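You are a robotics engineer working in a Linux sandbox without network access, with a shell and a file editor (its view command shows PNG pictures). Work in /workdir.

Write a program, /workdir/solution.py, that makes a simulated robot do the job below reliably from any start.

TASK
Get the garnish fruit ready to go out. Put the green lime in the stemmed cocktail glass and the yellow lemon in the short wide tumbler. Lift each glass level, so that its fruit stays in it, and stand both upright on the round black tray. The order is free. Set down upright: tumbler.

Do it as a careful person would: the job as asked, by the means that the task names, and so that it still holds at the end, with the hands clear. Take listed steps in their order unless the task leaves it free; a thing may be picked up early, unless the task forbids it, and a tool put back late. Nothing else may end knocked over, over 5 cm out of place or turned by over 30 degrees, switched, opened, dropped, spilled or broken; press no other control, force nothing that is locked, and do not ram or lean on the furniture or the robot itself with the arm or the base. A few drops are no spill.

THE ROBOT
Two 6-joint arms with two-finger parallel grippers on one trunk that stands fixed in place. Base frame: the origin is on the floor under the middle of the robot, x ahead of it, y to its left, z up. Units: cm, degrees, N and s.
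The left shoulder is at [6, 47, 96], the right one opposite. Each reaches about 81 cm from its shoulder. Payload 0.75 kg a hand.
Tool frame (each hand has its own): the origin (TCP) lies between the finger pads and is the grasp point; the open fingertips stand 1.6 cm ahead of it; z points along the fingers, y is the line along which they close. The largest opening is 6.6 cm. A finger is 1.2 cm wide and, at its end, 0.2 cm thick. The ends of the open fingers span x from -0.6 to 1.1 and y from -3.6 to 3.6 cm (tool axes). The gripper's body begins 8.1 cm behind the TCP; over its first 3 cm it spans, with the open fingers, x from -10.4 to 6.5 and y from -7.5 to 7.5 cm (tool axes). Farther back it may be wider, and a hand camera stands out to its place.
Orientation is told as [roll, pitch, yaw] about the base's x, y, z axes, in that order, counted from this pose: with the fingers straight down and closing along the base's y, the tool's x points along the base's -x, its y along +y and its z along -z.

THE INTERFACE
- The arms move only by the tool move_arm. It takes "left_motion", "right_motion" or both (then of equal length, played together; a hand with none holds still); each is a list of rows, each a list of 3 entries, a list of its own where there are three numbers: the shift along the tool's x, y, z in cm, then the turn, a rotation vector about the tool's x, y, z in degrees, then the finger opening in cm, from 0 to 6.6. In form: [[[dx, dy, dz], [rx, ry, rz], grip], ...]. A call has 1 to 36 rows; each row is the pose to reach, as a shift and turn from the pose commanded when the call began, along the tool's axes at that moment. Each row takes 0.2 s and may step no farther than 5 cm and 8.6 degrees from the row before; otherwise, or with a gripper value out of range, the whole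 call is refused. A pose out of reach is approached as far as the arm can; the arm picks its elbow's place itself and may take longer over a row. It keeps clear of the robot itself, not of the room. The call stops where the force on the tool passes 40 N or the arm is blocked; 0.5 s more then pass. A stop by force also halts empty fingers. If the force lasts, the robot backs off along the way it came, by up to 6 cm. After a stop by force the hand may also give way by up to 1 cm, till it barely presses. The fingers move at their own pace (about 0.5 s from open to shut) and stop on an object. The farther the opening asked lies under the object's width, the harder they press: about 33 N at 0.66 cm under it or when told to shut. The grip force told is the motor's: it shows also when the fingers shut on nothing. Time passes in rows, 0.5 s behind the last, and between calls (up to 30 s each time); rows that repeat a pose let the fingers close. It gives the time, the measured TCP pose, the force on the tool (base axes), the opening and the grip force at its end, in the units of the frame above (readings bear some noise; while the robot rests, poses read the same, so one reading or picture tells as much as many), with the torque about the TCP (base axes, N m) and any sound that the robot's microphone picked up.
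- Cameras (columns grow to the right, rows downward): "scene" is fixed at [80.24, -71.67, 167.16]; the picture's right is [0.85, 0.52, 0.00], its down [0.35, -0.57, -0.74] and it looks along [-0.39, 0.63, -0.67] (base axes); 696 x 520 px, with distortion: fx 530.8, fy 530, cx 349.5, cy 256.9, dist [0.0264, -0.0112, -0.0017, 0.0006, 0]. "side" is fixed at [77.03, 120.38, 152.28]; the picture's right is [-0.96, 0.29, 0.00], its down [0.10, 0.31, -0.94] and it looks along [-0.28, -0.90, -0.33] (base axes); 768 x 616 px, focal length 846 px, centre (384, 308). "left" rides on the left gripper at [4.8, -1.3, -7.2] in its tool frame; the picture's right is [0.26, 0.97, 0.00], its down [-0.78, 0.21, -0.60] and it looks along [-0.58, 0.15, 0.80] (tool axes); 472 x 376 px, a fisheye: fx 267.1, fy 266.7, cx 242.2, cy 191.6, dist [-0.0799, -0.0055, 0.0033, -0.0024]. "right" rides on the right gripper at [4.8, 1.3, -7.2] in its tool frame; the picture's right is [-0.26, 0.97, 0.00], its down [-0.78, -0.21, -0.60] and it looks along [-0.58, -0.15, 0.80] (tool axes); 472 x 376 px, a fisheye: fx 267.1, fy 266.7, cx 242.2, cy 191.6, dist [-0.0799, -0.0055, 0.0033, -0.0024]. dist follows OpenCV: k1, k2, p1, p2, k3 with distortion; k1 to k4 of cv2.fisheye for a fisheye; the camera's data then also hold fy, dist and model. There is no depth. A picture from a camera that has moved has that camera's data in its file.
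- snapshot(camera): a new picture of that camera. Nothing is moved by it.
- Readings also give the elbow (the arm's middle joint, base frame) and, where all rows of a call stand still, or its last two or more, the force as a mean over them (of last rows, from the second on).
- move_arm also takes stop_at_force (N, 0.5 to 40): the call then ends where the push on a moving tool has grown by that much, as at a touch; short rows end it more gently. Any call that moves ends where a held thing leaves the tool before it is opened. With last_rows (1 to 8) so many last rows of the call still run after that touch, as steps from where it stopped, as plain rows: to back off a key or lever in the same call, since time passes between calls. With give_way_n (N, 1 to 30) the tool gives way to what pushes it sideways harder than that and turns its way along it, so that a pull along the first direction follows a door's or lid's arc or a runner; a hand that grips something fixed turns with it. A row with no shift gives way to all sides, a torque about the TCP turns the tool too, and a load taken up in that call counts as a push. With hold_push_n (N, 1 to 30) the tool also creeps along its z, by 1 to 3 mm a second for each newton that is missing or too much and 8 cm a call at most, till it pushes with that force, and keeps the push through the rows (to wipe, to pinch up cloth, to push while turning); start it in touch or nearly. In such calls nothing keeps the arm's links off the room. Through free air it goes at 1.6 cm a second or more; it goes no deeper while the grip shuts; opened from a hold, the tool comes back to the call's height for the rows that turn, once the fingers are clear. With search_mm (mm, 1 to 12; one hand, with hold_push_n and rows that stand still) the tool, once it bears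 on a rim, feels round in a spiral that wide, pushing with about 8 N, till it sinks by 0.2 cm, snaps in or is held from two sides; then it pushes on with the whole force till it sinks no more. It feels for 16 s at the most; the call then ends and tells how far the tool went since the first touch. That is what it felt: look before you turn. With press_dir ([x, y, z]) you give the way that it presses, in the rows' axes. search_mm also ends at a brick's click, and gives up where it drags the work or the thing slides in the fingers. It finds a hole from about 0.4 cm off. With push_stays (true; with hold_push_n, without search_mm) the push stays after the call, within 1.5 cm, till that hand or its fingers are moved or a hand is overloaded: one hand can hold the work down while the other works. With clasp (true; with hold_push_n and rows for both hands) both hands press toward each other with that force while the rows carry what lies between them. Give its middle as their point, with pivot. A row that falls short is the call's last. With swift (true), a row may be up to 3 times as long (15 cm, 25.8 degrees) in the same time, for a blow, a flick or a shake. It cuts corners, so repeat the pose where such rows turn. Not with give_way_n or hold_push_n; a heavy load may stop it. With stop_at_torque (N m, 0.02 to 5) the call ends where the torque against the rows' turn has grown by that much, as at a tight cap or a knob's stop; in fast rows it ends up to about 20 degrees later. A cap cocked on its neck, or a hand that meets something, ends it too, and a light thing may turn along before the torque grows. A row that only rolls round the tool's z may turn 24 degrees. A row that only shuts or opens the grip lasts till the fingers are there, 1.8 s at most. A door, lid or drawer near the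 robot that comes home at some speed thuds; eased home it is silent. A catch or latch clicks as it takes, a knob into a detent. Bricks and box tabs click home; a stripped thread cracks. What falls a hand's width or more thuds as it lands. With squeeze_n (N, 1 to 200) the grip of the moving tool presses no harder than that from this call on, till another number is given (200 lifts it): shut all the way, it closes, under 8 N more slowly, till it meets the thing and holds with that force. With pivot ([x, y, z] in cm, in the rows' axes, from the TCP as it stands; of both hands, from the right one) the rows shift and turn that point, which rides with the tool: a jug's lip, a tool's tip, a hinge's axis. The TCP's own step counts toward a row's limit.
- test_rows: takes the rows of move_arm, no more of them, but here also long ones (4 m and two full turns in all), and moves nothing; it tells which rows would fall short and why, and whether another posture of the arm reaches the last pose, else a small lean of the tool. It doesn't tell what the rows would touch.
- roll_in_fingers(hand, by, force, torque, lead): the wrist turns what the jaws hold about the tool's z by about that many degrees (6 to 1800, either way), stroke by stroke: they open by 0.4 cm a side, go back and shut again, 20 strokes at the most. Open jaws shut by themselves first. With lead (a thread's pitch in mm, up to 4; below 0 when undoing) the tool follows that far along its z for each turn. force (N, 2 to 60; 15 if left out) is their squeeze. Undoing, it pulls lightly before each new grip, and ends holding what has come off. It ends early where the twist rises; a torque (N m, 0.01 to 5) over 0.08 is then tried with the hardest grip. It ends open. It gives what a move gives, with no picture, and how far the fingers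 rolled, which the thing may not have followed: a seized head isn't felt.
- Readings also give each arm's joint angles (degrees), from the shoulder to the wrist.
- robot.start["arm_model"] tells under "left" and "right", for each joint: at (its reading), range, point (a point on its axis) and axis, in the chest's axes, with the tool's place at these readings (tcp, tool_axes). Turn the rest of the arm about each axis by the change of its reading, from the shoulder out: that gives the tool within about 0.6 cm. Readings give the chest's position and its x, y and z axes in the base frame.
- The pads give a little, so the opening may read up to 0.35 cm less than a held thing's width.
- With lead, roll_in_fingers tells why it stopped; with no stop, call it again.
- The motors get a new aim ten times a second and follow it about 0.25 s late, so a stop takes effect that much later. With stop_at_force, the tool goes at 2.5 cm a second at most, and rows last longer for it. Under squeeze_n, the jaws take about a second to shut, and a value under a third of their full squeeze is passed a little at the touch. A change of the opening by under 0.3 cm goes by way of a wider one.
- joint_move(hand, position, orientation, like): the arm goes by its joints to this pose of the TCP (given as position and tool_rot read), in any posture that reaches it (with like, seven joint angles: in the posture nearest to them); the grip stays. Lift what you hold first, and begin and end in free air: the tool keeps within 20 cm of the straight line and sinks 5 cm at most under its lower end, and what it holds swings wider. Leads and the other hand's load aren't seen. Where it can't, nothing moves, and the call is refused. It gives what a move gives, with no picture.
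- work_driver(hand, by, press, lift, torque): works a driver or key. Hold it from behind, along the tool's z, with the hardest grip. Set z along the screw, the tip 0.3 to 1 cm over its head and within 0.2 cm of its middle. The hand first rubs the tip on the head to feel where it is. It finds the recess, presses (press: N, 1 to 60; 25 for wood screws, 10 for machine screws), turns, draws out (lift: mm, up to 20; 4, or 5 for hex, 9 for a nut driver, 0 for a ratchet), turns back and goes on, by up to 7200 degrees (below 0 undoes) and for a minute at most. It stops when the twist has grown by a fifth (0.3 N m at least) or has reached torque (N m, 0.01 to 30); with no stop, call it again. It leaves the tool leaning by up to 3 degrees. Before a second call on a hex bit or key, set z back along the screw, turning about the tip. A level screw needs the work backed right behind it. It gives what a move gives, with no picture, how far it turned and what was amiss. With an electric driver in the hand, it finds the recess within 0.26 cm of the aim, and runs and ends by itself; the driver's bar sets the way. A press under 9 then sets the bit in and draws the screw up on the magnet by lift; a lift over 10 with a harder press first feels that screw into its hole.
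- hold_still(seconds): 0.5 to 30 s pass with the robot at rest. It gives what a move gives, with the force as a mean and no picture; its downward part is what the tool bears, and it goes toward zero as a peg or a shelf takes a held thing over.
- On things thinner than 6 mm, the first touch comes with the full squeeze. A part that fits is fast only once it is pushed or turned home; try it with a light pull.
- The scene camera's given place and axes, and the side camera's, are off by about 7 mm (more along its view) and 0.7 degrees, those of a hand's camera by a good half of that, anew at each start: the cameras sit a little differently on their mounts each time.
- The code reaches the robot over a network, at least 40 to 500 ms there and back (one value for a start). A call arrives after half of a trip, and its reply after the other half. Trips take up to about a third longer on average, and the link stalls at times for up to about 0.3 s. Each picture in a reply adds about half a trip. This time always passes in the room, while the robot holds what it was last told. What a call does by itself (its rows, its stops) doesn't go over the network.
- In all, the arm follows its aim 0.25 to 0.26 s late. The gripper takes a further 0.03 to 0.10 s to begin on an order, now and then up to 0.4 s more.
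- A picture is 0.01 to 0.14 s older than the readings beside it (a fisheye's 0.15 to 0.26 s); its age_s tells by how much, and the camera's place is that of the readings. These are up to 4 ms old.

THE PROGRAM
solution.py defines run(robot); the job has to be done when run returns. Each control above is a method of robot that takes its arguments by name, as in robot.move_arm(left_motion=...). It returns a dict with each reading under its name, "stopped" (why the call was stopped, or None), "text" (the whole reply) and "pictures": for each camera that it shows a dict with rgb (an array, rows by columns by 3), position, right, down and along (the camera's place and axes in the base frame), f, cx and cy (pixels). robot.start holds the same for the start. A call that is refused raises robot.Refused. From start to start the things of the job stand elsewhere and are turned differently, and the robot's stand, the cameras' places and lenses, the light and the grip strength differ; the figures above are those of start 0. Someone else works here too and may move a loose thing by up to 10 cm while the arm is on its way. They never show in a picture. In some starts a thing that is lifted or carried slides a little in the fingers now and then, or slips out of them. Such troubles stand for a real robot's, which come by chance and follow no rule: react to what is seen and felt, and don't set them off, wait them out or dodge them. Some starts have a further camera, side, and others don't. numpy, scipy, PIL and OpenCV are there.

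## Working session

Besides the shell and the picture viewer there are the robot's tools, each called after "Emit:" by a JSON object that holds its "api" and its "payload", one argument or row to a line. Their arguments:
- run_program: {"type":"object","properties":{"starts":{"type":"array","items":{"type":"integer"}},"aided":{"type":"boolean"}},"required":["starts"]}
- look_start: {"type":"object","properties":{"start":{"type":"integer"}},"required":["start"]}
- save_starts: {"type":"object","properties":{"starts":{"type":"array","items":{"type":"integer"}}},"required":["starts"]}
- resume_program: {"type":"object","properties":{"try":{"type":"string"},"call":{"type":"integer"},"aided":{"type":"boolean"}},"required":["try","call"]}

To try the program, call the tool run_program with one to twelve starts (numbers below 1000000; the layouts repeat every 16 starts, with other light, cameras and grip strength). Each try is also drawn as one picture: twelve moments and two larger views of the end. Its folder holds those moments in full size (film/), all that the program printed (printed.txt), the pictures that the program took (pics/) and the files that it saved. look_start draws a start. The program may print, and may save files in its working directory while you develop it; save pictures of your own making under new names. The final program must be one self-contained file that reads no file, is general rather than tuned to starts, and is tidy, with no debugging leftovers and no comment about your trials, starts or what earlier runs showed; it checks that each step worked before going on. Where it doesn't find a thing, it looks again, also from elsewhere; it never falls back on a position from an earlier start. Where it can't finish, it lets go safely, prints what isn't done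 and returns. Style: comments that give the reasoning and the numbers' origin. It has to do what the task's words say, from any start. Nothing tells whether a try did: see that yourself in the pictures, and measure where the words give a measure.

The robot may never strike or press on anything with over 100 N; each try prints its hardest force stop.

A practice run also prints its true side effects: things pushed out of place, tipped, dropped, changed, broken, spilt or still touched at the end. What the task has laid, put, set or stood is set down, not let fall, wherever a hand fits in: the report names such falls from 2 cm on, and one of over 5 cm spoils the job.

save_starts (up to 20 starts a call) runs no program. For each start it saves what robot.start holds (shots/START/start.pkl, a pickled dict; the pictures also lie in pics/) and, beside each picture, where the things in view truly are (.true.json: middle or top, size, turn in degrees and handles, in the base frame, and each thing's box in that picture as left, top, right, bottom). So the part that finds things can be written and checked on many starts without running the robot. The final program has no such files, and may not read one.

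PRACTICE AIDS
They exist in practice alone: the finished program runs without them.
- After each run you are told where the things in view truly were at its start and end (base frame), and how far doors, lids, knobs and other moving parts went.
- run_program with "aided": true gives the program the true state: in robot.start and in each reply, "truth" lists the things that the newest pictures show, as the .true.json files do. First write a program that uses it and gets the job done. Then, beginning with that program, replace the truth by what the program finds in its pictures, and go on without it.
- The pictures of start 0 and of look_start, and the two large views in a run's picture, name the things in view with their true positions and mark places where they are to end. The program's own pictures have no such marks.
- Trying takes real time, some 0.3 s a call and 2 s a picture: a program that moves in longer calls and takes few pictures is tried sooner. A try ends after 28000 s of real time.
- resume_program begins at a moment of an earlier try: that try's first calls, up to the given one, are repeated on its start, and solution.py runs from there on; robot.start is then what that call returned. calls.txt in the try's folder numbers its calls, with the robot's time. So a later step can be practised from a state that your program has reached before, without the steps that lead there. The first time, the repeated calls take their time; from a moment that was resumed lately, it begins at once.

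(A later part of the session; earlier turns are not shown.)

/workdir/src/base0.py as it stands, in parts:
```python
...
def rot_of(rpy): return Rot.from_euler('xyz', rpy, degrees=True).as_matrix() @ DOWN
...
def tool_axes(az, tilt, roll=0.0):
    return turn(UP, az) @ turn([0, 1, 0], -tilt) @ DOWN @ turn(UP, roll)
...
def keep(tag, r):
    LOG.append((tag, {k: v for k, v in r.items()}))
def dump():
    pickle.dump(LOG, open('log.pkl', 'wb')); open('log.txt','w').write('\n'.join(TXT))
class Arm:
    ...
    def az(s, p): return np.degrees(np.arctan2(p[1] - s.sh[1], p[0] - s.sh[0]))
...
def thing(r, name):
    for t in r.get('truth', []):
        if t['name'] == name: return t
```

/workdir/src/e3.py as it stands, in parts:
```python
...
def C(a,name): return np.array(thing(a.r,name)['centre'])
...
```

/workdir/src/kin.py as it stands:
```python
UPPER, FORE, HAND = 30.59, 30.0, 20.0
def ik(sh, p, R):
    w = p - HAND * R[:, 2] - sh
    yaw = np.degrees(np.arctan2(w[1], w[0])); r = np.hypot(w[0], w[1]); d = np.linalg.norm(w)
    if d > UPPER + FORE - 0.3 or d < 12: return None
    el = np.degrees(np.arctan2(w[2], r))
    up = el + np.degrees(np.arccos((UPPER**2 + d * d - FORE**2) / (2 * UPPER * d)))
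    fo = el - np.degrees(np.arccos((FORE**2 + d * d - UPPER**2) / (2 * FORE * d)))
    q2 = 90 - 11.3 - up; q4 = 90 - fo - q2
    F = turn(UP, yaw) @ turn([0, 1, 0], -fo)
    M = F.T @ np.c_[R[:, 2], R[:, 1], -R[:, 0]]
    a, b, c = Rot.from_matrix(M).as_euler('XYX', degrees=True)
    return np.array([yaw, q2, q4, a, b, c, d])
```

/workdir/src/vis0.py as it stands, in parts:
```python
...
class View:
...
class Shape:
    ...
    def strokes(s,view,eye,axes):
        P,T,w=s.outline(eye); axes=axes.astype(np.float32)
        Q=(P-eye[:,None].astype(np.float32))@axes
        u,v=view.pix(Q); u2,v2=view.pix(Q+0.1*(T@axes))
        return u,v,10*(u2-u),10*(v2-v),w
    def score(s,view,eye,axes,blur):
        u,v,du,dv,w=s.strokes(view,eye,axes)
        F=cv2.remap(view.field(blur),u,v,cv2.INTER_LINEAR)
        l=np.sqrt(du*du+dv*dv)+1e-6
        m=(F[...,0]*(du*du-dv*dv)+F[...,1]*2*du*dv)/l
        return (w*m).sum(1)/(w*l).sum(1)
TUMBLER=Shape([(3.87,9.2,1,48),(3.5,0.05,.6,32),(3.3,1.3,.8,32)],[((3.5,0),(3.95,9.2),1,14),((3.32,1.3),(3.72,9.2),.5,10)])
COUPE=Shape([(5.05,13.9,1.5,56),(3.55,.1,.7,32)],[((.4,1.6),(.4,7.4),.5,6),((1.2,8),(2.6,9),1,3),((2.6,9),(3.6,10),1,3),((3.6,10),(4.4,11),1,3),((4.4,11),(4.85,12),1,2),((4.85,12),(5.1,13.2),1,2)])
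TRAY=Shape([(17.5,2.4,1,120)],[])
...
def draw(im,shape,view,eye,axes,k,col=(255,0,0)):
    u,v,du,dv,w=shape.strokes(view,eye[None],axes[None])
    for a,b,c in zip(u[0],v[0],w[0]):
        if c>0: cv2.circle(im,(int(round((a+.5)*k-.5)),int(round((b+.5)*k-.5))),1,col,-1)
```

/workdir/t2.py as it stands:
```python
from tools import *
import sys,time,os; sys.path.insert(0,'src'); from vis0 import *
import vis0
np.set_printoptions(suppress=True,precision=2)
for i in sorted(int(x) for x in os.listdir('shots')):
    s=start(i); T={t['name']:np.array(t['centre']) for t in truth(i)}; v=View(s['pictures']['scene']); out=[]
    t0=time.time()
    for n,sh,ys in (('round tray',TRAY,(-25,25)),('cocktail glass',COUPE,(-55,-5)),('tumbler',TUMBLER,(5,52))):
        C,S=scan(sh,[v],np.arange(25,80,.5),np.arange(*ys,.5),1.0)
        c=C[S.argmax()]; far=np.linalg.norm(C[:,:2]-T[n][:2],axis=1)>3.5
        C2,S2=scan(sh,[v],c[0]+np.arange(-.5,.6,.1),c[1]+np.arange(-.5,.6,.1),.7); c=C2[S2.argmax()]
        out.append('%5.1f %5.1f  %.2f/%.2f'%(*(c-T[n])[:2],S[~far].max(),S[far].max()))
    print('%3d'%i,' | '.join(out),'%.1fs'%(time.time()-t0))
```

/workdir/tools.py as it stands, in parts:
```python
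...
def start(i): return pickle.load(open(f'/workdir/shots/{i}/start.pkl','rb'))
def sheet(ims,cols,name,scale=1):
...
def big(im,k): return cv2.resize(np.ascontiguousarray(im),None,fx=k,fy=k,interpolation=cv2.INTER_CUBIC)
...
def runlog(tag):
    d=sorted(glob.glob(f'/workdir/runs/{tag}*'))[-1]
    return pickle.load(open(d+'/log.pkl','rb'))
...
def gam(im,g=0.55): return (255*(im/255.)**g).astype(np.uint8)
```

```bash
cd /workdir; cat >> src/vis0.py <<'E'
class Wire(Shape):
    def __init__(s,lines,n=16):
        L=np.array(lines,np.float32); t=((np.arange(n)+.5)/n).astype(np.float32)[None,:,None]
        D=(L[:,1]-L[:,0])[:,None]
        s.P=(L[:,0][:,None]+t*D).reshape(-1,3); s.T=(D/n+0*t).reshape(-1,3)
    def outline(s,eye):
        return [np.broadcast_to(A,(len(eye),)+A.shape) for A in (s.P,s.T,np.ones(len(s.P),np.float32))]
def climb(score,spread,blurs,n=300,seed=0,x0=None):
    rng=np.random.default_rng(seed); k=len(spread)
    mean=np.zeros(k) if x0 is None else np.array(x0,float); cov=np.diag(np.square(spread))
    for b in blurs:
        X=mean+rng.standard_normal((n,k))@np.linalg.cholesky(cov).T; X[0]=mean
        S=score(X,b); E=X[np.argsort(-S)[:n//12]]
        cov=0.75*np.cov(E.T)+0.2*cov+0.3*np.outer(E.mean(0)-mean,E.mean(0)-mean); mean=E.mean(0)
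    return mean,float(score(mean[None],blurs[-1])[0])
E
cat > t3.py <<'E'
from tools import *
import sys,time,os; sys.path.insert(0,'src'); from vis0 import *; from base0 import rot_of
from scipy.optimize import minimize
np.set_printoptions(suppress=True,precision=2,linewidth=160)
V=[]
for i in range(16):
    s=start(i)
    for c in ('left','right'):
        v=View(s['pictures'][c]); P=np.array(s[c+'_position']);R=rot_of(s[c+'_tool_rot'])
        v.eye=R.T@(v.eye-P); v.axes=R.T@v.axes; V.append(v)
print(np.mean([v.eye for v in V[::2]],0),np.std([v.eye for v in V[::2]],0),np.mean([v.eye for v in V[1::2]],0))
print(np.mean([v.axes for v in V[::2]],0).round(4).tolist(),set((tuple(v.f),tuple(v.c)) for v in V))
def wire(q):
    L=[]
    for s in (-1,1):
        L.append([(q[0],s*3.3,1.3),(q[1],s*3.3,-4.5)])
        L.append([(.62,s*(3.3+q[2]),1.4),(1.4,s*(3.3+q[3]),-3.0)])
        L.append([(.45,s*3.3,1.6),(-.35,s*3.3,1.6)])
    return Wire(L)
q=np.array([-.6,-1.85,.25,2.3])
for it in range(4):
    W=wire(q)
    D=[climb(lambda X,b:W.score(v,v.eye+X,v.axes,b),[.3]*3,[5,4,3,2,2,1,1,1,.7,.7],n=240) for v in V]
    S=np.array([d[1] for d in D]); D=np.array([d[0] for d in D]); print(q,D.mean(0),D.std(0),S.mean(),S.min())
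    D0=D-D.mean(0)*[1,0,0]
    for b in (3,1):
        q=minimize(lambda q:-sum(wire(q).score(v,(v.eye+d)[None],v.axes,b)[0] for v,d in zip(V,D0)),q,method='Nelder-Mead',options=dict(xatol=.003,fatol=.01)).x
print(np.c_[D,S].T)
ims=[]
for k in np.argsort(S)[[0,1,2,-1]]:
    im=big(gam(V[k].rgb),1.5); draw(im,W,V[k],V[k].eye+D[k],V[k].axes,1.5); ims.append(im)
sheet(ims,2,'v/a.png')
E
python3 t3.py
```

```text
[ 4.81 -1.28 -7.27] [0.02 0.03 0.02] [ 4.8   1.27 -7.3 ]
[[0.2555, -0.7758, -0.577], [0.9668, 0.205, 0.1526], [-0.0001, -0.5968, 0.8024]] {((np.float64(267.1), np.float64(266.7)), (np.float64(242.2), np.float64(191.6)))}
[-0.6  -1.85  0.25  2.3 ] [-0.44  0.05  0.52] [0.29 0.3  0.4 ] 1.485410563647747 1.3742727041244507
[-0.17 -1.4   0.5   1.01] [-0.18  0.01 -0.11] [0.31 0.26 0.42] 1.1174427103251219 0.8821176290512085
[-0.04 -1.18  1.05  1.38] [-0.06  0.04 -0.16] [0.32 0.29 0.46] 1.1190350521355867 0.926762044429779
[-0.04 -1.1   1.06  1.56] [-0.04  0.03 -0.23] [0.31 0.25 0.47] 1.0933203976601362 0.8841587901115417
[[ 0.06 -0.66 -0.24 -0.59  0.34  0.18 -0.22  0.35  0.08  0.09  0.16 -0.25  0.15 -0.08 -0.02  0.21 -0.05 -0.12  0.5   0.11 -0.25  0.41 -0.22  0.7  -0.41 -0.39
   0.23 -0.36 -0.17 -0.33 -0.11 -0.25]
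 [ 0.66 -0.07  0.37  0.11 -0.27 -0.23 -0.2  -0.16  0.46 -0.01  0.05 -0.26  0.04 -0.28  0.07  0.12 -0.43  0.11  0.2   0.36 -0.07  0.03  0.06  0.11  0.3  -0.15
   0.32  0.08 -0.17 -0.04 -0.46  0.16]
 [ 0.43 -0.87  0.09 -0.25 -0.5   0.   -1.14 -0.73 -0.03 -0.51  0.21  0.42 -0.43 -0.35 -0.2  -0.67 -0.95 -0.69 -0.66 -0.17 -0.05 -0.22 -0.05  0.67 -0.45 -0.62
   0.57  0.5   0.41 -0.36 -0.79  0.13]
 [ 1.33  1.06  1.19  0.99  1.1   1.08  0.98  1.18  1.13  0.97  1.18  1.16  1.09  1.17  1.25  1.13  0.98  1.05  1.19  0.98  1.03  1.03  1.02  1.13  1.15  1.03
   1.19  1.09  1.06  1.02  0.88  1.17]]
```

View /workdir/v/a.png

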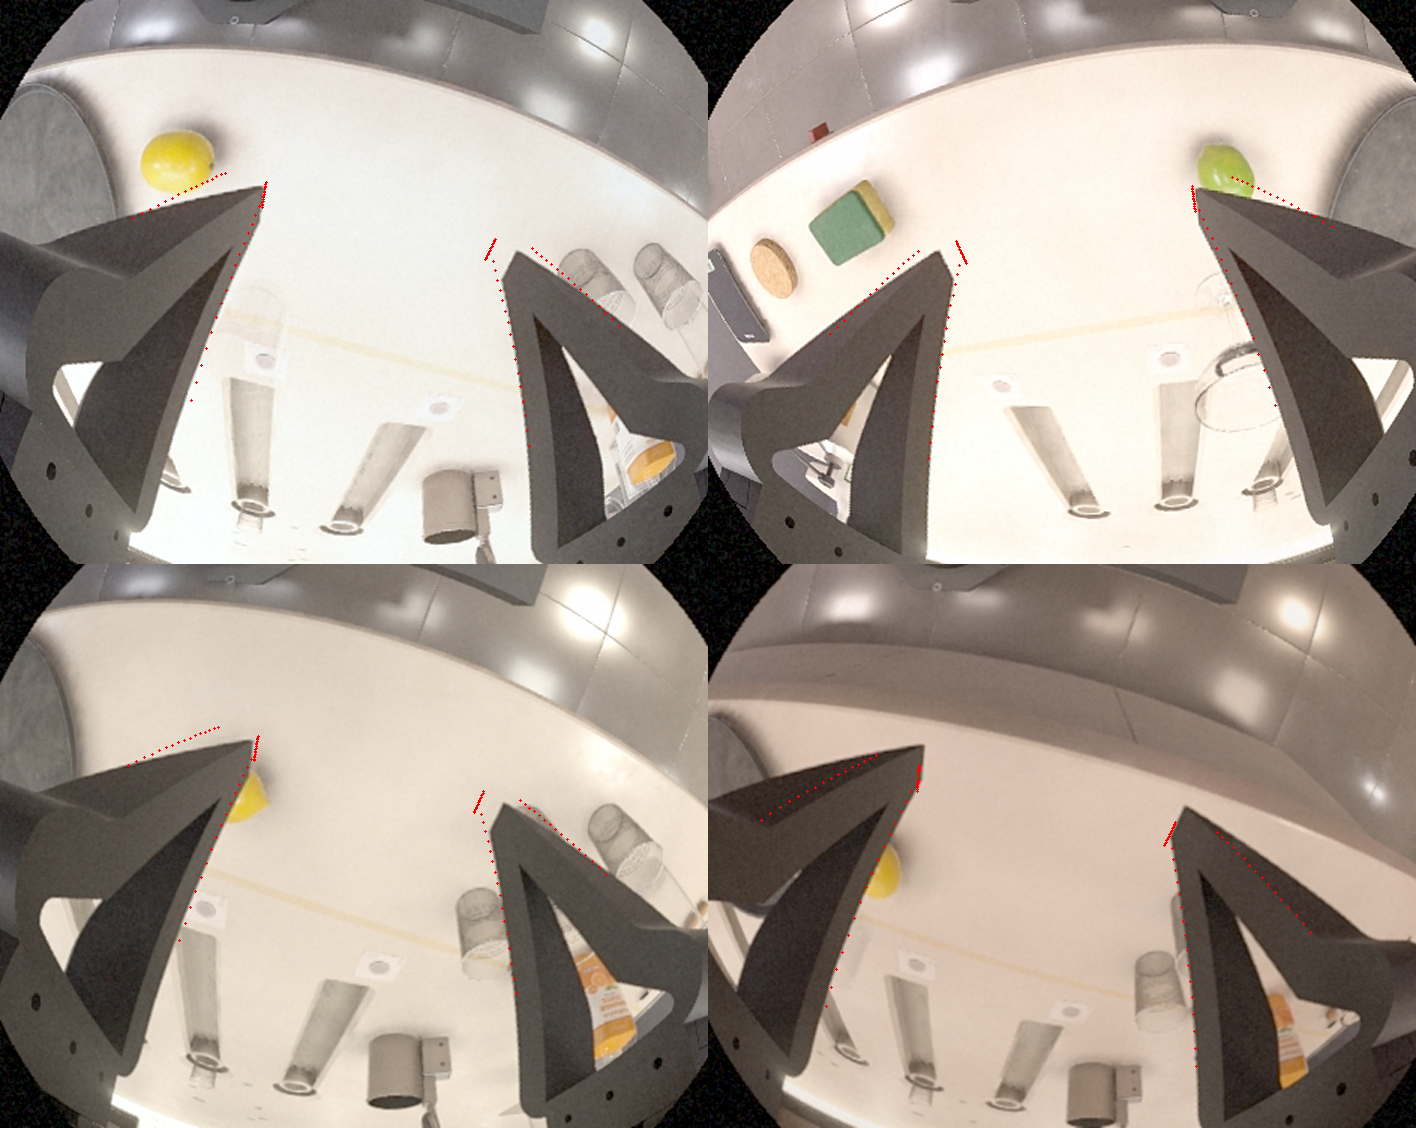

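```bash
cd /workdir; python3 - <<'E'
src=open('t3.py').read().split('for it in range(4)')[0].replace('print(','(')
exec(src)
from scipy.optimize import least_squares
W=wire(q)
D=np.array([climb(lambda X,b:W.score(v,v.eye+X,v.axes,b),[.3]*3,[5,4,3,2,2,1,1,1,.7,.7],n=240,x0=[-.44,0,.5])[0] for v in V])
RAY=[]
for v,d in zip(V,D):
    u,w,du,dv,_=[a[0] for a in W.strokes(v,(v.eye+d)[None],v.axes[None])]; l=np.hypot(du,dv); nu,nv=-dv/l,du/l
    s=np.arange(-5,5.01,.1); g=cv2.GaussianBlur(v.rgb.astype(np.float32).mean(2),(0,0),.8)
    gx=cv2.Scharr(g,-1,1,0);gy=cv2.Scharr(g,-1,0,1)
    pr=cv2.remap(np.hypot(gx,gy),(u[:,None]+nu[:,None]*s).astype(np.float32),(w[:,None]+nv[:,None]*s).astype(np.float32),cv2.INTER_CUBIC)
    o=s[pr.argmax(1)]
    c=Cam(dict(rgb=0,position=[0,0,0],right=v.axes[:,0],down=v.axes[:,1],along=v.axes[:,2],f=v.f[0],fy=v.f[1],cx=v.c[0]-.5,cy=v.c[1]-.5,dist=v.d,model='fisheye'))
    RAY.append(c.ray(np.c_[u+o*nu,w+o*nv]).reshape(6,16,3))
RAY=np.array(RAY); E=np.array([v.eye for v in V])
L0=np.array([[(-.6,3.4,1.3),(-1.85,3.4,-4.5)],[(.62,3.65,1.4),(1.4,5.7,-3)],[(.45,3.4,1.6),(-.35,3.4,1.6)]])
def res(x):
    L=L0+x[:18].reshape(3,2,3); LL=np.r_[L*[1,-1,1],L]; C=x[18:].reshape(-1,6)
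    e=E+C[:,:3]; n=np.cross(LL[None,:,0]-e[:,None],LL[None,:,1]-e[:,None]); n/=np.linalg.norm(n,axis=-1,keepdims=True)
    r=RAY+np.cross(np.radians(C[:,None,None,3:]),RAY)
    return np.r_[(np.einsum('vlk,vlnk->vln',n,r)*267/1.0).ravel(),(C/[.25,.25,.25,.25,.25,.25]).ravel(),x[:18]/.3]
r=least_squares(res,np.zeros(18+6*32),loss='soft_l1',max_nfev=40)
print((L0+r.x[:18].reshape(3,2,3)).reshape(3,6)); C=r.x[18:].reshape(-1,6); print(C.mean(0),C.std(0),np.median(np.abs(r.fun[:32*96].reshape(32,6,16)),axis=(0,2)))
L=L0+r.x[:18].reshape(3,2,3); W=Wire(np.r_[L*[1,-1,1],L])
D=[climb(lambda X,b:W.score(v,v.eye+X,v.axes,b),[.3]*3,[5,4,3,2,2,1,1,1,.7,.7],n=240) for v in V]
S=np.array([d[1] for d in D]); D=np.array([d[0] for d in D]); print((D-C[:,:3]).mean(0),(D-C[:,:3]).std(0),S.min(),S.mean())
E
```

```text
[[-0.17  3.3   1.21 -1.98  3.71 -4.45]
 [ 0.89  3.47  1.37  1.77  5.41 -3.05]
 [ 0.46  3.27  1.39 -0.34  3.25  1.36]]
[-0.02  0.04  0.02 -0.01  0.01 -0.  ] [0.3  0.29 0.38 0.22 0.2  0.21] [0.26 0.11 0.13 0.28 0.13 0.12]
[-0.02 -0.    0.09] [0.03 0.05 0.08] 1.7529619932174683 1.9384323805570602
```

```bash
cd /workdir
cat >> src/vis0.py <<'E'
_L=np.array([[(-.17,3.3,1.21),(-1.98,3.71,-4.45)],[(.89,3.47,1.37),(1.77,5.41,-3.05)],[(.46,3.27,1.39),(-.34,3.25,1.36)]])
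FINGERS=Wire(np.r_[_L*[1,-1,1],_L])
E
cat > t4.py <<'E'
from tools import *
import sys,time,os; sys.path.insert(0,'src'); from vis0 import *; from base0 import rot_of
np.set_printoptions(suppress=True,precision=1,linewidth=160,floatmode='fixed')
SH={'tumbler':TUMBLER,'cocktail glass':COUPE,'round tray':TRAY}
ims=[]
for run,st in (('002',3),('003',4),('004',7)):
    L=runlog(run); s=start(st); M={}
    for c in ('left','right'):
        v=View(s['pictures'][c]); P=np.array(s[c+'_position']);R=rot_of(s[c+'_tool_rot'])
        e=R.T@(v.eye-P); A=R.T@v.axes
        M[c]=climb(lambda X,b:FINGERS.score(v,e+X,A,b),[.4]*3,[5,4,3,2,2,1,1,1,.7,.7])[0]
    last=None
    for i,(tag,r) in enumerate(L):
        if tag!='snap': last=r; lt=tag; continue
        c=list(r['pictures'])[0]
        if c not in M or (run=='003' and (i>94 or 38<i<62 or i<8)) or (run=='004' and (38<i<62 or i>66)): continue
        v=View(r['pictures'][c]); P=np.array(last[c+'_position']);R=rot_of(last[c+'_tool_rot']); v.eye=v.eye+R@M[c]
        T=[t for t in r['truth'] if t['name'] in SH and t['name']!=('tumbler' if c=='right' else 'cocktail glass')]
        def pose(X):
            D=Rot.from_rotvec(X[:,3:],degrees=True).as_matrix(); return P+X[:,:3]+D@(v.eye-P),D@v.axes
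        def sc(X,b):
            e,A=pose(X)
            return sum(SH[t['name']].score(v,e-[*t['centre'][:2],90],A,b) for t in T)-.01*((X/[.5,.5,.5,3,3,3])**2).sum(1)
        x,S=max((climb(sc,[.5]*3+[2.5]*3,[6,6,5,5,4,4,3,3,2,2,2,1.5,1.5,1,1,1,1,1,1,1],n=500,seed=k) for k in range(4)),key=lambda a:a[1])
        print(run,i,lt,x[:3],x[3:],'tool',R.T@x[3:],'%.2f'%S,np.array(last[c+'_joint angles']).round().astype(int))
        im=big(v.rgb,1); e,A=pose(x[None])
        for t in T: draw(im,SH[t['name']],v,e[0]-[*t['centre'][:2],90],A[0],1)
        ims.append(im)
sheet(ims,6,'v/a.png',.62)
E
time python3 t4.py
```

```text
002 3 left:near [-0.2  0.3 -0.4] [-2.1  1.3  3.0] tool [ 0.9  0.3 -3.8] 0.94 [ 25  -4   0 102   0  56   0]
002 13 right:near [ 0.5  1.0 -0.1] [ 1.6 -1.2 -1.4] tool [-0.3 -1.7  1.7] 1.26 [23  1  0 88  0 66  0]
003 8 right:g [0.1 0.1 0.1] [-5.7 -3.1  3.6] tool [ 6.5 -0.1 -3.6] 1.41 [ 15  -3   0  82   0 102 -13]
003 10 right:pre [0.6 0.2 0.4] [-4.4 -0.4  5.3] tool [ 4.1  1.7 -5.3] 0.68 [ 15  -3   0 105   0  79 -13]
003 13 right:at [0.2 0.1 0.1] [-4.9 -2.7  6.9] tool [ 5.6 -0.1 -7.0] 0.67 [ 15   0   0 114   0  65 -13]
003 15 right:shut [ 0.1  0.1 -0.2] [-6.0 -3.7  7.2] tool [ 7.0 -0.5 -7.3] 0.36 [ 15   1   0 114   0  65 -14]
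003 18 right:over [0.1 0.0 0.2] [-4.1 -2.0  0.6] tool [ 3.9 -1.2 -2.0] 0.95 [11 12  0 72  0 77  0]
003 28 right:open [ 0.3  0.1 -0.0] [-4.1 -0.2  0.3] tool [ 3.7  0.6 -1.7] 1.12 [10 11  0 85  0 64  0]
003 34 right:pre [-0.1  0.2 -0.2] [-6.7 -0.2  3.4] tool [ 4.8  1.7 -5.6] 1.01 [  0  11   0  76  14  72 -11]
003 37 right:fix [-0.5  0.4 -0.2] [-3.2 -1.8  3.7] tool [ 1.6 -0.5 -5.0] 0.75 [  0  11   0  86  15  62 -14]
003 63 left:high [ 0.1 -0.3 -0.1] [ 1.9  3.1 -0.3] tool [ 1.2  3.4 -0.6] 1.35 [ 20 -14   0 110  25  52 -42]
003 65 left:pre [-0.8 -0.0  0.2] [ 0.7 -2.8 -2.5] tool [-0.5 -1.1  3.7] 0.83 [ 13 -18   0 132  39  41 -64]
003 68 left:fix [-0.0 -0.1 -0.3] [ 0.1  2.5 -4.6] tool [4.5 1.7 2.3] 0.60 [ 20  -6   0 132  48  28 -72]
003 71 left:shut [-0.3  0.2 -0.6] [-1.2  3.9 -1.9] tool [ 4.1  1.4 -1.0] 0.58 [ 20  -6   0 132  49  28 -72]
003 75 left:over [ 0.6  0.9 -0.0] [2.7 2.5 1.4] tool [ 2.7 -2.7  0.7] 0.89 [  40   13    0   78  -29   53 -136]
003 80 left:align [ 0.3  0.6 -0.2] [ 2.5 -2.1 -0.4] tool [1.7 1.9 2.2] 1.05 [  41   15    0   89  -36   43 -126]
003 88 left:down [0.8 0.6 0.9] [ 3.8  0.6 -1.0] tool [ 1.8 -1.0  3.4] 0.85 [  41   16    0   92  -41   38 -119]
003 91 left:open [ 0.6  0.8 -0.2] [2.2 0.7 0.4] tool [ 1.7 -0.9  1.3] 1.12 [  41   16    0   92  -42   38 -119]
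003 94 left:up [ 0.6  0.9 -0.6] [2.1 1.1 0.1] tool [ 1.5 -1.3  1.3] 1.25 [  41   15    0   83  -33   49 -132]
004 31 right:low [-0.4 -0.2  0.9] [ 1.7 -1.7 -1.7] tool [ 1.1 -2.2  1.6] 1.55 [ 21  -9   0 141  -1 -18   1]
004 34 right:near [ 0.9 -0.0  0.4] [ 2.7 -0.7 -1.9] tool [ 0.8 -1.6  2.8] 1.11 [ 21   4   0 133   0 -22   0]
004 37 right:fix [-0.3 -0.7  0.9] [ 1.5 -1.9 -2.3] tool [ 1.8 -2.3  1.6] 0.84 [ 21  12   0 122   0 -20   0]
004 63 left:pre [-0.1  0.1 -0.0] [-3.0 -1.7  2.1] tool [ 1.6 -2.3 -2.9] 0.82 [ 5 17  0 74  6 64 -7]
004 66 left:fix [-0.4  0.5  0.7] [-4.9 -1.0  0.2] tool [ 4.2 -1.9 -2.0] 0.67 [ 4 19  0 83  6 54 -8]
real	0m10.593s
user	0m10.000s
sys	0m0.775s
```

View /workdir/v/a.png

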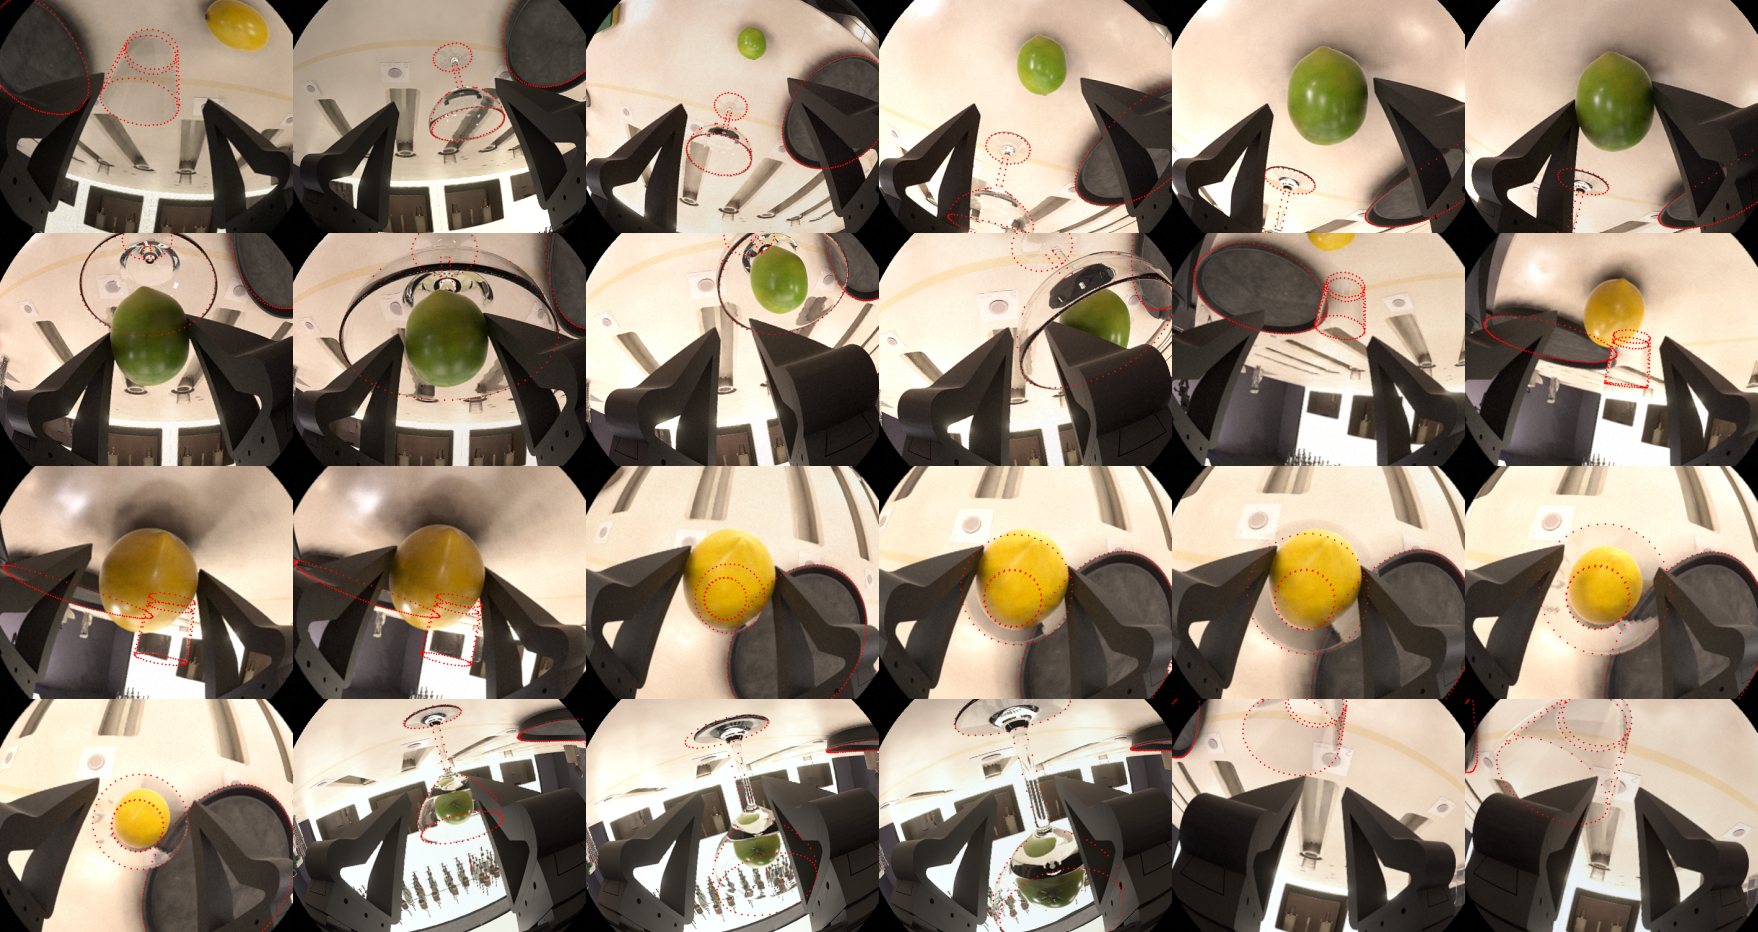

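```bash
cd /workdir; cat > src/e4.py <<'E'
def run(robot):
    try: go(robot)
    finally: dump()
def snap(robot,*cams):
    for c in cams: keep('snap', robot.snapshot(camera=c))
def unit(az): return np.array([np.cos(np.radians(az)), np.sin(np.radians(az)), 0])
def C(a,name): return np.array(thing(a.r,name)['centre'])
def go(robot):
    for side,name,s in (('left','tumbler',1),('right','cocktail glass',-1)):
        a=Arm(robot,side); T=C(a,'round tray'); c=C(a,name); az=a.az(T); top=2*c[2]-90
        def at(az,r,z): return np.r_[(a.sh+r*unit(az))[:2],z]
        def mv(p,R,tag,pic=True):
            a.go(p,R,hold=1,step=4,astep=8,tag=tag)
            if pic: snap(robot,side)
        mv(at(az+s*8,28,118),tool_axes(az+s*8,0),'a')
        mv(at(az+s*8,45,120),tool_axes(az+s*8,0),'b')
        mv(at(az+s*35,45,120),tool_axes(az-s*30,0),'c')
        c=C(a,name); az=a.az(c); r=np.linalg.norm((c-a.sh)[:2])
        mv(at(az,r-12,top+7),tool_axes(az,15),'d')
        c=C(a,name); az=a.az(c); r=np.linalg.norm((c-a.sh)[:2])
        mv(at(az,r-7,top+4),tool_axes(az,25),'e')
        mv(at(az,r-10,top+12),tool_axes(az,30,s*80),'f')
        if s>0:
            mv(at(az,r-10,top+10),tool_axes(az+25,45,180),'g')
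            mv(at(az,r-3,top+8),tool_axes(az+25,45,180),'h')
            mv(at(az-15,r,top+22),tool_axes(az+10,55,180),'i')
            mv(at(az,r-10,top+12),tool_axes(az,30,s*80),'f',False)
        else:
            mv(at(az,r-14,top+4),tool_axes(az,40),'g')
            mv(at(az,r-14,top-2),tool_axes(az,60),'h')
            mv(at(az,r-14,top+4),tool_axes(az,40),'g',False)
        mv(at(0,24,116),tool_axes(0,0),'home',False)
E
cat src/base0.py src/kin.py src/e4.py > solution.py
```

```text
(no output)
```

Emit:
{"api": "run_program", "payload": {
  "starts": [4,11,13],
  "aided": true
}}

```text
start 4: the program ran to its end; ended at 49 s after 38 calls; force stops 1, the hardest at 40 N; side effects: none; picture: runs/005_start4/film.png
truly, at the start (base frame, cm): lime middle [38.5, -38.3, 92.3], turned 28.0 degrees; cocktail glass middle [53.7, -37.8, 97.0], turned -18.0 degrees; lemon middle [40.3, 26.5, 92.8], turned -53.0 degrees; tumbler middle [52.6, 17.2, 94.6], turned -44.0 degrees; round tray middle [46.0, -10.0, 91.3], turned -90.0 degrees; plastic cup middle [40.0, 56.0, 94.4], turned -90.0 degrees; plastic cup middle [36.0, 66.0, 94.4], turned 60.0 degrees; plastic cup middle [51.0, 56.0, 94.4], turned 10.0 degrees; plastic cup middle [47.0, 65.0, 94.4], turned -40.0 degrees; sponge middle [37.0, -76.0, 91.6]; tall glass middle [40.0, 79.0, 97.5], turned -90.0 degrees; lane five send button middle [62.9, -44.4, 90.2], slid to -0.0 (shut 0.0, open 0.2); jigger middle [60.0, 68.0, 94.4], turned -90.0 degrees; lid middle [58.0, 80.0, 112.9], turned -70.0 degrees; lane one send button middle [65.0, 48.7, 90.2], slid to -0.0 (shut 0.0, open 0.2)
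truly, at the end (base frame, cm): lime middle [38.5, -38.3, 92.3], turned 28.0 degrees; cocktail glass middle [53.7, -37.8, 97.0], turned -18.0 degrees; lemon middle [40.3, 26.5, 92.8], turned -53.0 degrees; tumbler middle [52.6, 17.2, 94.6], turned -44.0 degrees; round tray middle [46.0, -10.0, 91.3], turned -90.0 degrees; plastic cup middle [40.0, 56.0, 94.4], turned -90.0 degrees; plastic cup middle [36.0, 66.0, 94.4], turned 60.0 degrees; plastic cup middle [51.0, 56.0, 94.4], turned 10.0 degrees; plastic cup middle [47.0, 65.0, 94.4], turned -40.0 degrees; sponge middle [37.0, -76.0, 91.6]; tall glass middle [40.0, 79.0, 97.5], turned -90.0 degrees; jigger middle [60.0, 68.0, 94.4], turned -90.0 degrees; lid middle [58.0, 80.0, 112.9], turned -70.0 degrees; lane one send button middle [65.0, 48.7, 90.2], slid to -0.0 (shut 0.0, open 0.2); lane five send button middle [62.9, -44.4, 90.2], slid to -0.0 (shut 0.0, open 0.2)
truly, parts that move: lane five send button slides from 0 (shut) to 2 (open) mm: -0 at the start, -0 to -0 on the way, -0 at the end; lane one send button slides from 0 (shut) to 2 (open) mm: -0 at the start, -0 to -0 on the way, -0 at the end; lane two send button slides from 0 (shut) to 2 (open) mm: -0 at the start, -0 to -0 on the way, -0 at the end; lane three send button slides from 0 (shut) to 2 (open) mm: -0 at the start, -0 to -0 on the way, -0 at the end; lane four send button slides from 0 (shut) to 2 (open) mm: -0 at the start, -0 to -0 on the way, -0 at the end; lane six send button slides from 0 (shut) to 2 (open) mm: -0 at the start, -0 to -0 on the way, -0 at the end

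start 11: the program ran to its end; ended at 46 s after 38 calls; force stops 0; side effects: none; picture: runs/005_start11/film.png
truly, at the start (base frame, cm): lime middle [30.4, -27.4, 92.3], turned -24.0 degrees; cocktail glass middle [47.8, -36.1, 97.0], turned 17.0 degrees; lemon middle [32.8, 33.7, 92.8], turned -37.0 degrees; tumbler middle [48.0, 33.3, 94.6], turned 160.0 degrees; round tray middle [46.0, 0.0, 91.3], turned -90.0 degrees; plastic cup middle [40.0, 66.0, 94.4], turned -90.0 degrees; sponge middle [37.0, -66.0, 91.6]; plastic cup middle [51.0, 66.0, 94.4], turned 10.0 degrees; plastic cup middle [36.0, 76.0, 94.4], turned 60.0 degrees; plastic cup middle [47.0, 75.0, 94.4], turned -40.0 degrees; lane two send button middle [62.1, 35.2, 90.2], slid to -0.0 (shut 0.0, open 0.2); lane five send button middle [62.9, -34.4, 90.2], slid to -0.0 (shut 0.0, open 0.2)
truly, at the end (base frame, cm): lime middle [30.4, -27.4, 92.3], turned -24.0 degrees; cocktail glass middle [47.8, -36.1, 97.0], turned 17.0 degrees; lemon middle [32.8, 33.7, 92.8], turned -37.0 degrees; tumbler middle [44.1, 41.0, 94.6], turned 160.0 degrees; round tray middle [46.0, 0.0, 91.3], turned -90.0 degrees; plastic cup middle [40.0, 66.0, 94.4], turned -90.0 degrees; sponge middle [37.0, -66.0, 91.6]; plastic cup middle [36.0, 76.0, 94.4], turned 60.0 degrees; plastic cup middle [51.0, 66.0, 94.4], turned 10.0 degrees; plastic cup middle [47.0, 75.0, 94.4], turned -40.0 degrees
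truly, parts that move: lane two send button slides from 0 (shut) to 2 (open) mm: -0 at the start, -0 to -0 on the way, -0 at the end; lane five send button slides from 0 (shut) to 2 (open) mm: -0 at the start, -0 to -0 on the way, -0 at the end; lane three send button slides from 0 (shut) to 2 (open) mm: -0 at the start, -0 to -0 on the way, -0 at the end; lane one send button slides from 0 (shut) to 2 (open) mm: -0 at the start, -0 to -0 on the way, -0 at the end; lane four send button slides from 0 (shut) to 2 (open) mm: -0 at the start, -0 to -0 on the way, -0 at the end; lane six send button slides from 0 (shut) to 2 (open) mm: -0 at the start, -0 to -0 on the way, -0 at the end

start 13: the program ran to its end; ended at 47 s after 38 calls; force stops 2, the hardest at 40 N; side effects: none; picture: runs/005_start13/film.png
truly, at the start (base frame, cm): lime middle [46.0, -23.1, 92.3], turned -29.0 degrees; cocktail glass middle [60.3, -29.2, 97.0], turned -157.0 degrees; lemon middle [45.3, 33.5, 92.8], turned -39.0 degrees; tumbler middle [60.1, 37.2, 94.6], turned -167.0 degrees; round tray middle [51.0, 5.0, 91.3], turned -90.0 degrees; sponge middle [42.0, -61.0, 91.6]; plastic cup middle [45.0, 71.0, 94.4], turned -90.0 degrees; plastic cup middle [56.0, 71.0, 94.4], turned 10.0 degrees; plastic cup middle [41.0, 81.0, 94.4], turned 60.0 degrees
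truly, at the end (base frame, cm): lime middle [46.0, -23.1, 92.3], turned -29.0 degrees; cocktail glass middle [60.3, -29.2, 97.0], turned -157.0 degrees; lemon middle [45.3, 33.5, 92.8], turned -39.0 degrees; tumbler middle [60.1, 37.2, 94.6], turned -167.0 degrees; round tray middle [51.0, 5.0, 91.3], turned -90.0 degrees; sponge middle [42.0, -61.0, 91.6]; plastic cup middle [45.0, 71.0, 94.4], turned -90.0 degrees; plastic cup middle [56.0, 71.0, 94.4], turned 10.0 degrees; plastic cup middle [41.0, 81.0, 94.4], turned 60.0 degrees; coaster middle [45.0, -82.0, 91.5], turned -76.0 degrees
truly, parts that move: lane three send button slides from 0 (shut) to 2 (open) mm: -0 at the start, -0 to -0 on the way, -0 at the end; lane two send button slides from 0 (shut) to 2 (open) mm: -0 at the start, -0 to -0 on the way, -0 at the end; lane one send button slides from 0 (shut) to 2 (open) mm: -0 at the start, -0 to -0 on the way, -0 at the end; lane four send button slides from 0 (shut) to 2 (open) mm: -0 at the start, -0 to -0 on the way, -0 at the end; lane five send button slides from 0 (shut) to 2 (open) mm: -0 at the start, -0 to -0 on the way, -0 at the end; lane six send button slides from 0 (shut) to 2 (open) mm: -0 at the start, -0 to -0 on the way, -0 at the end
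```

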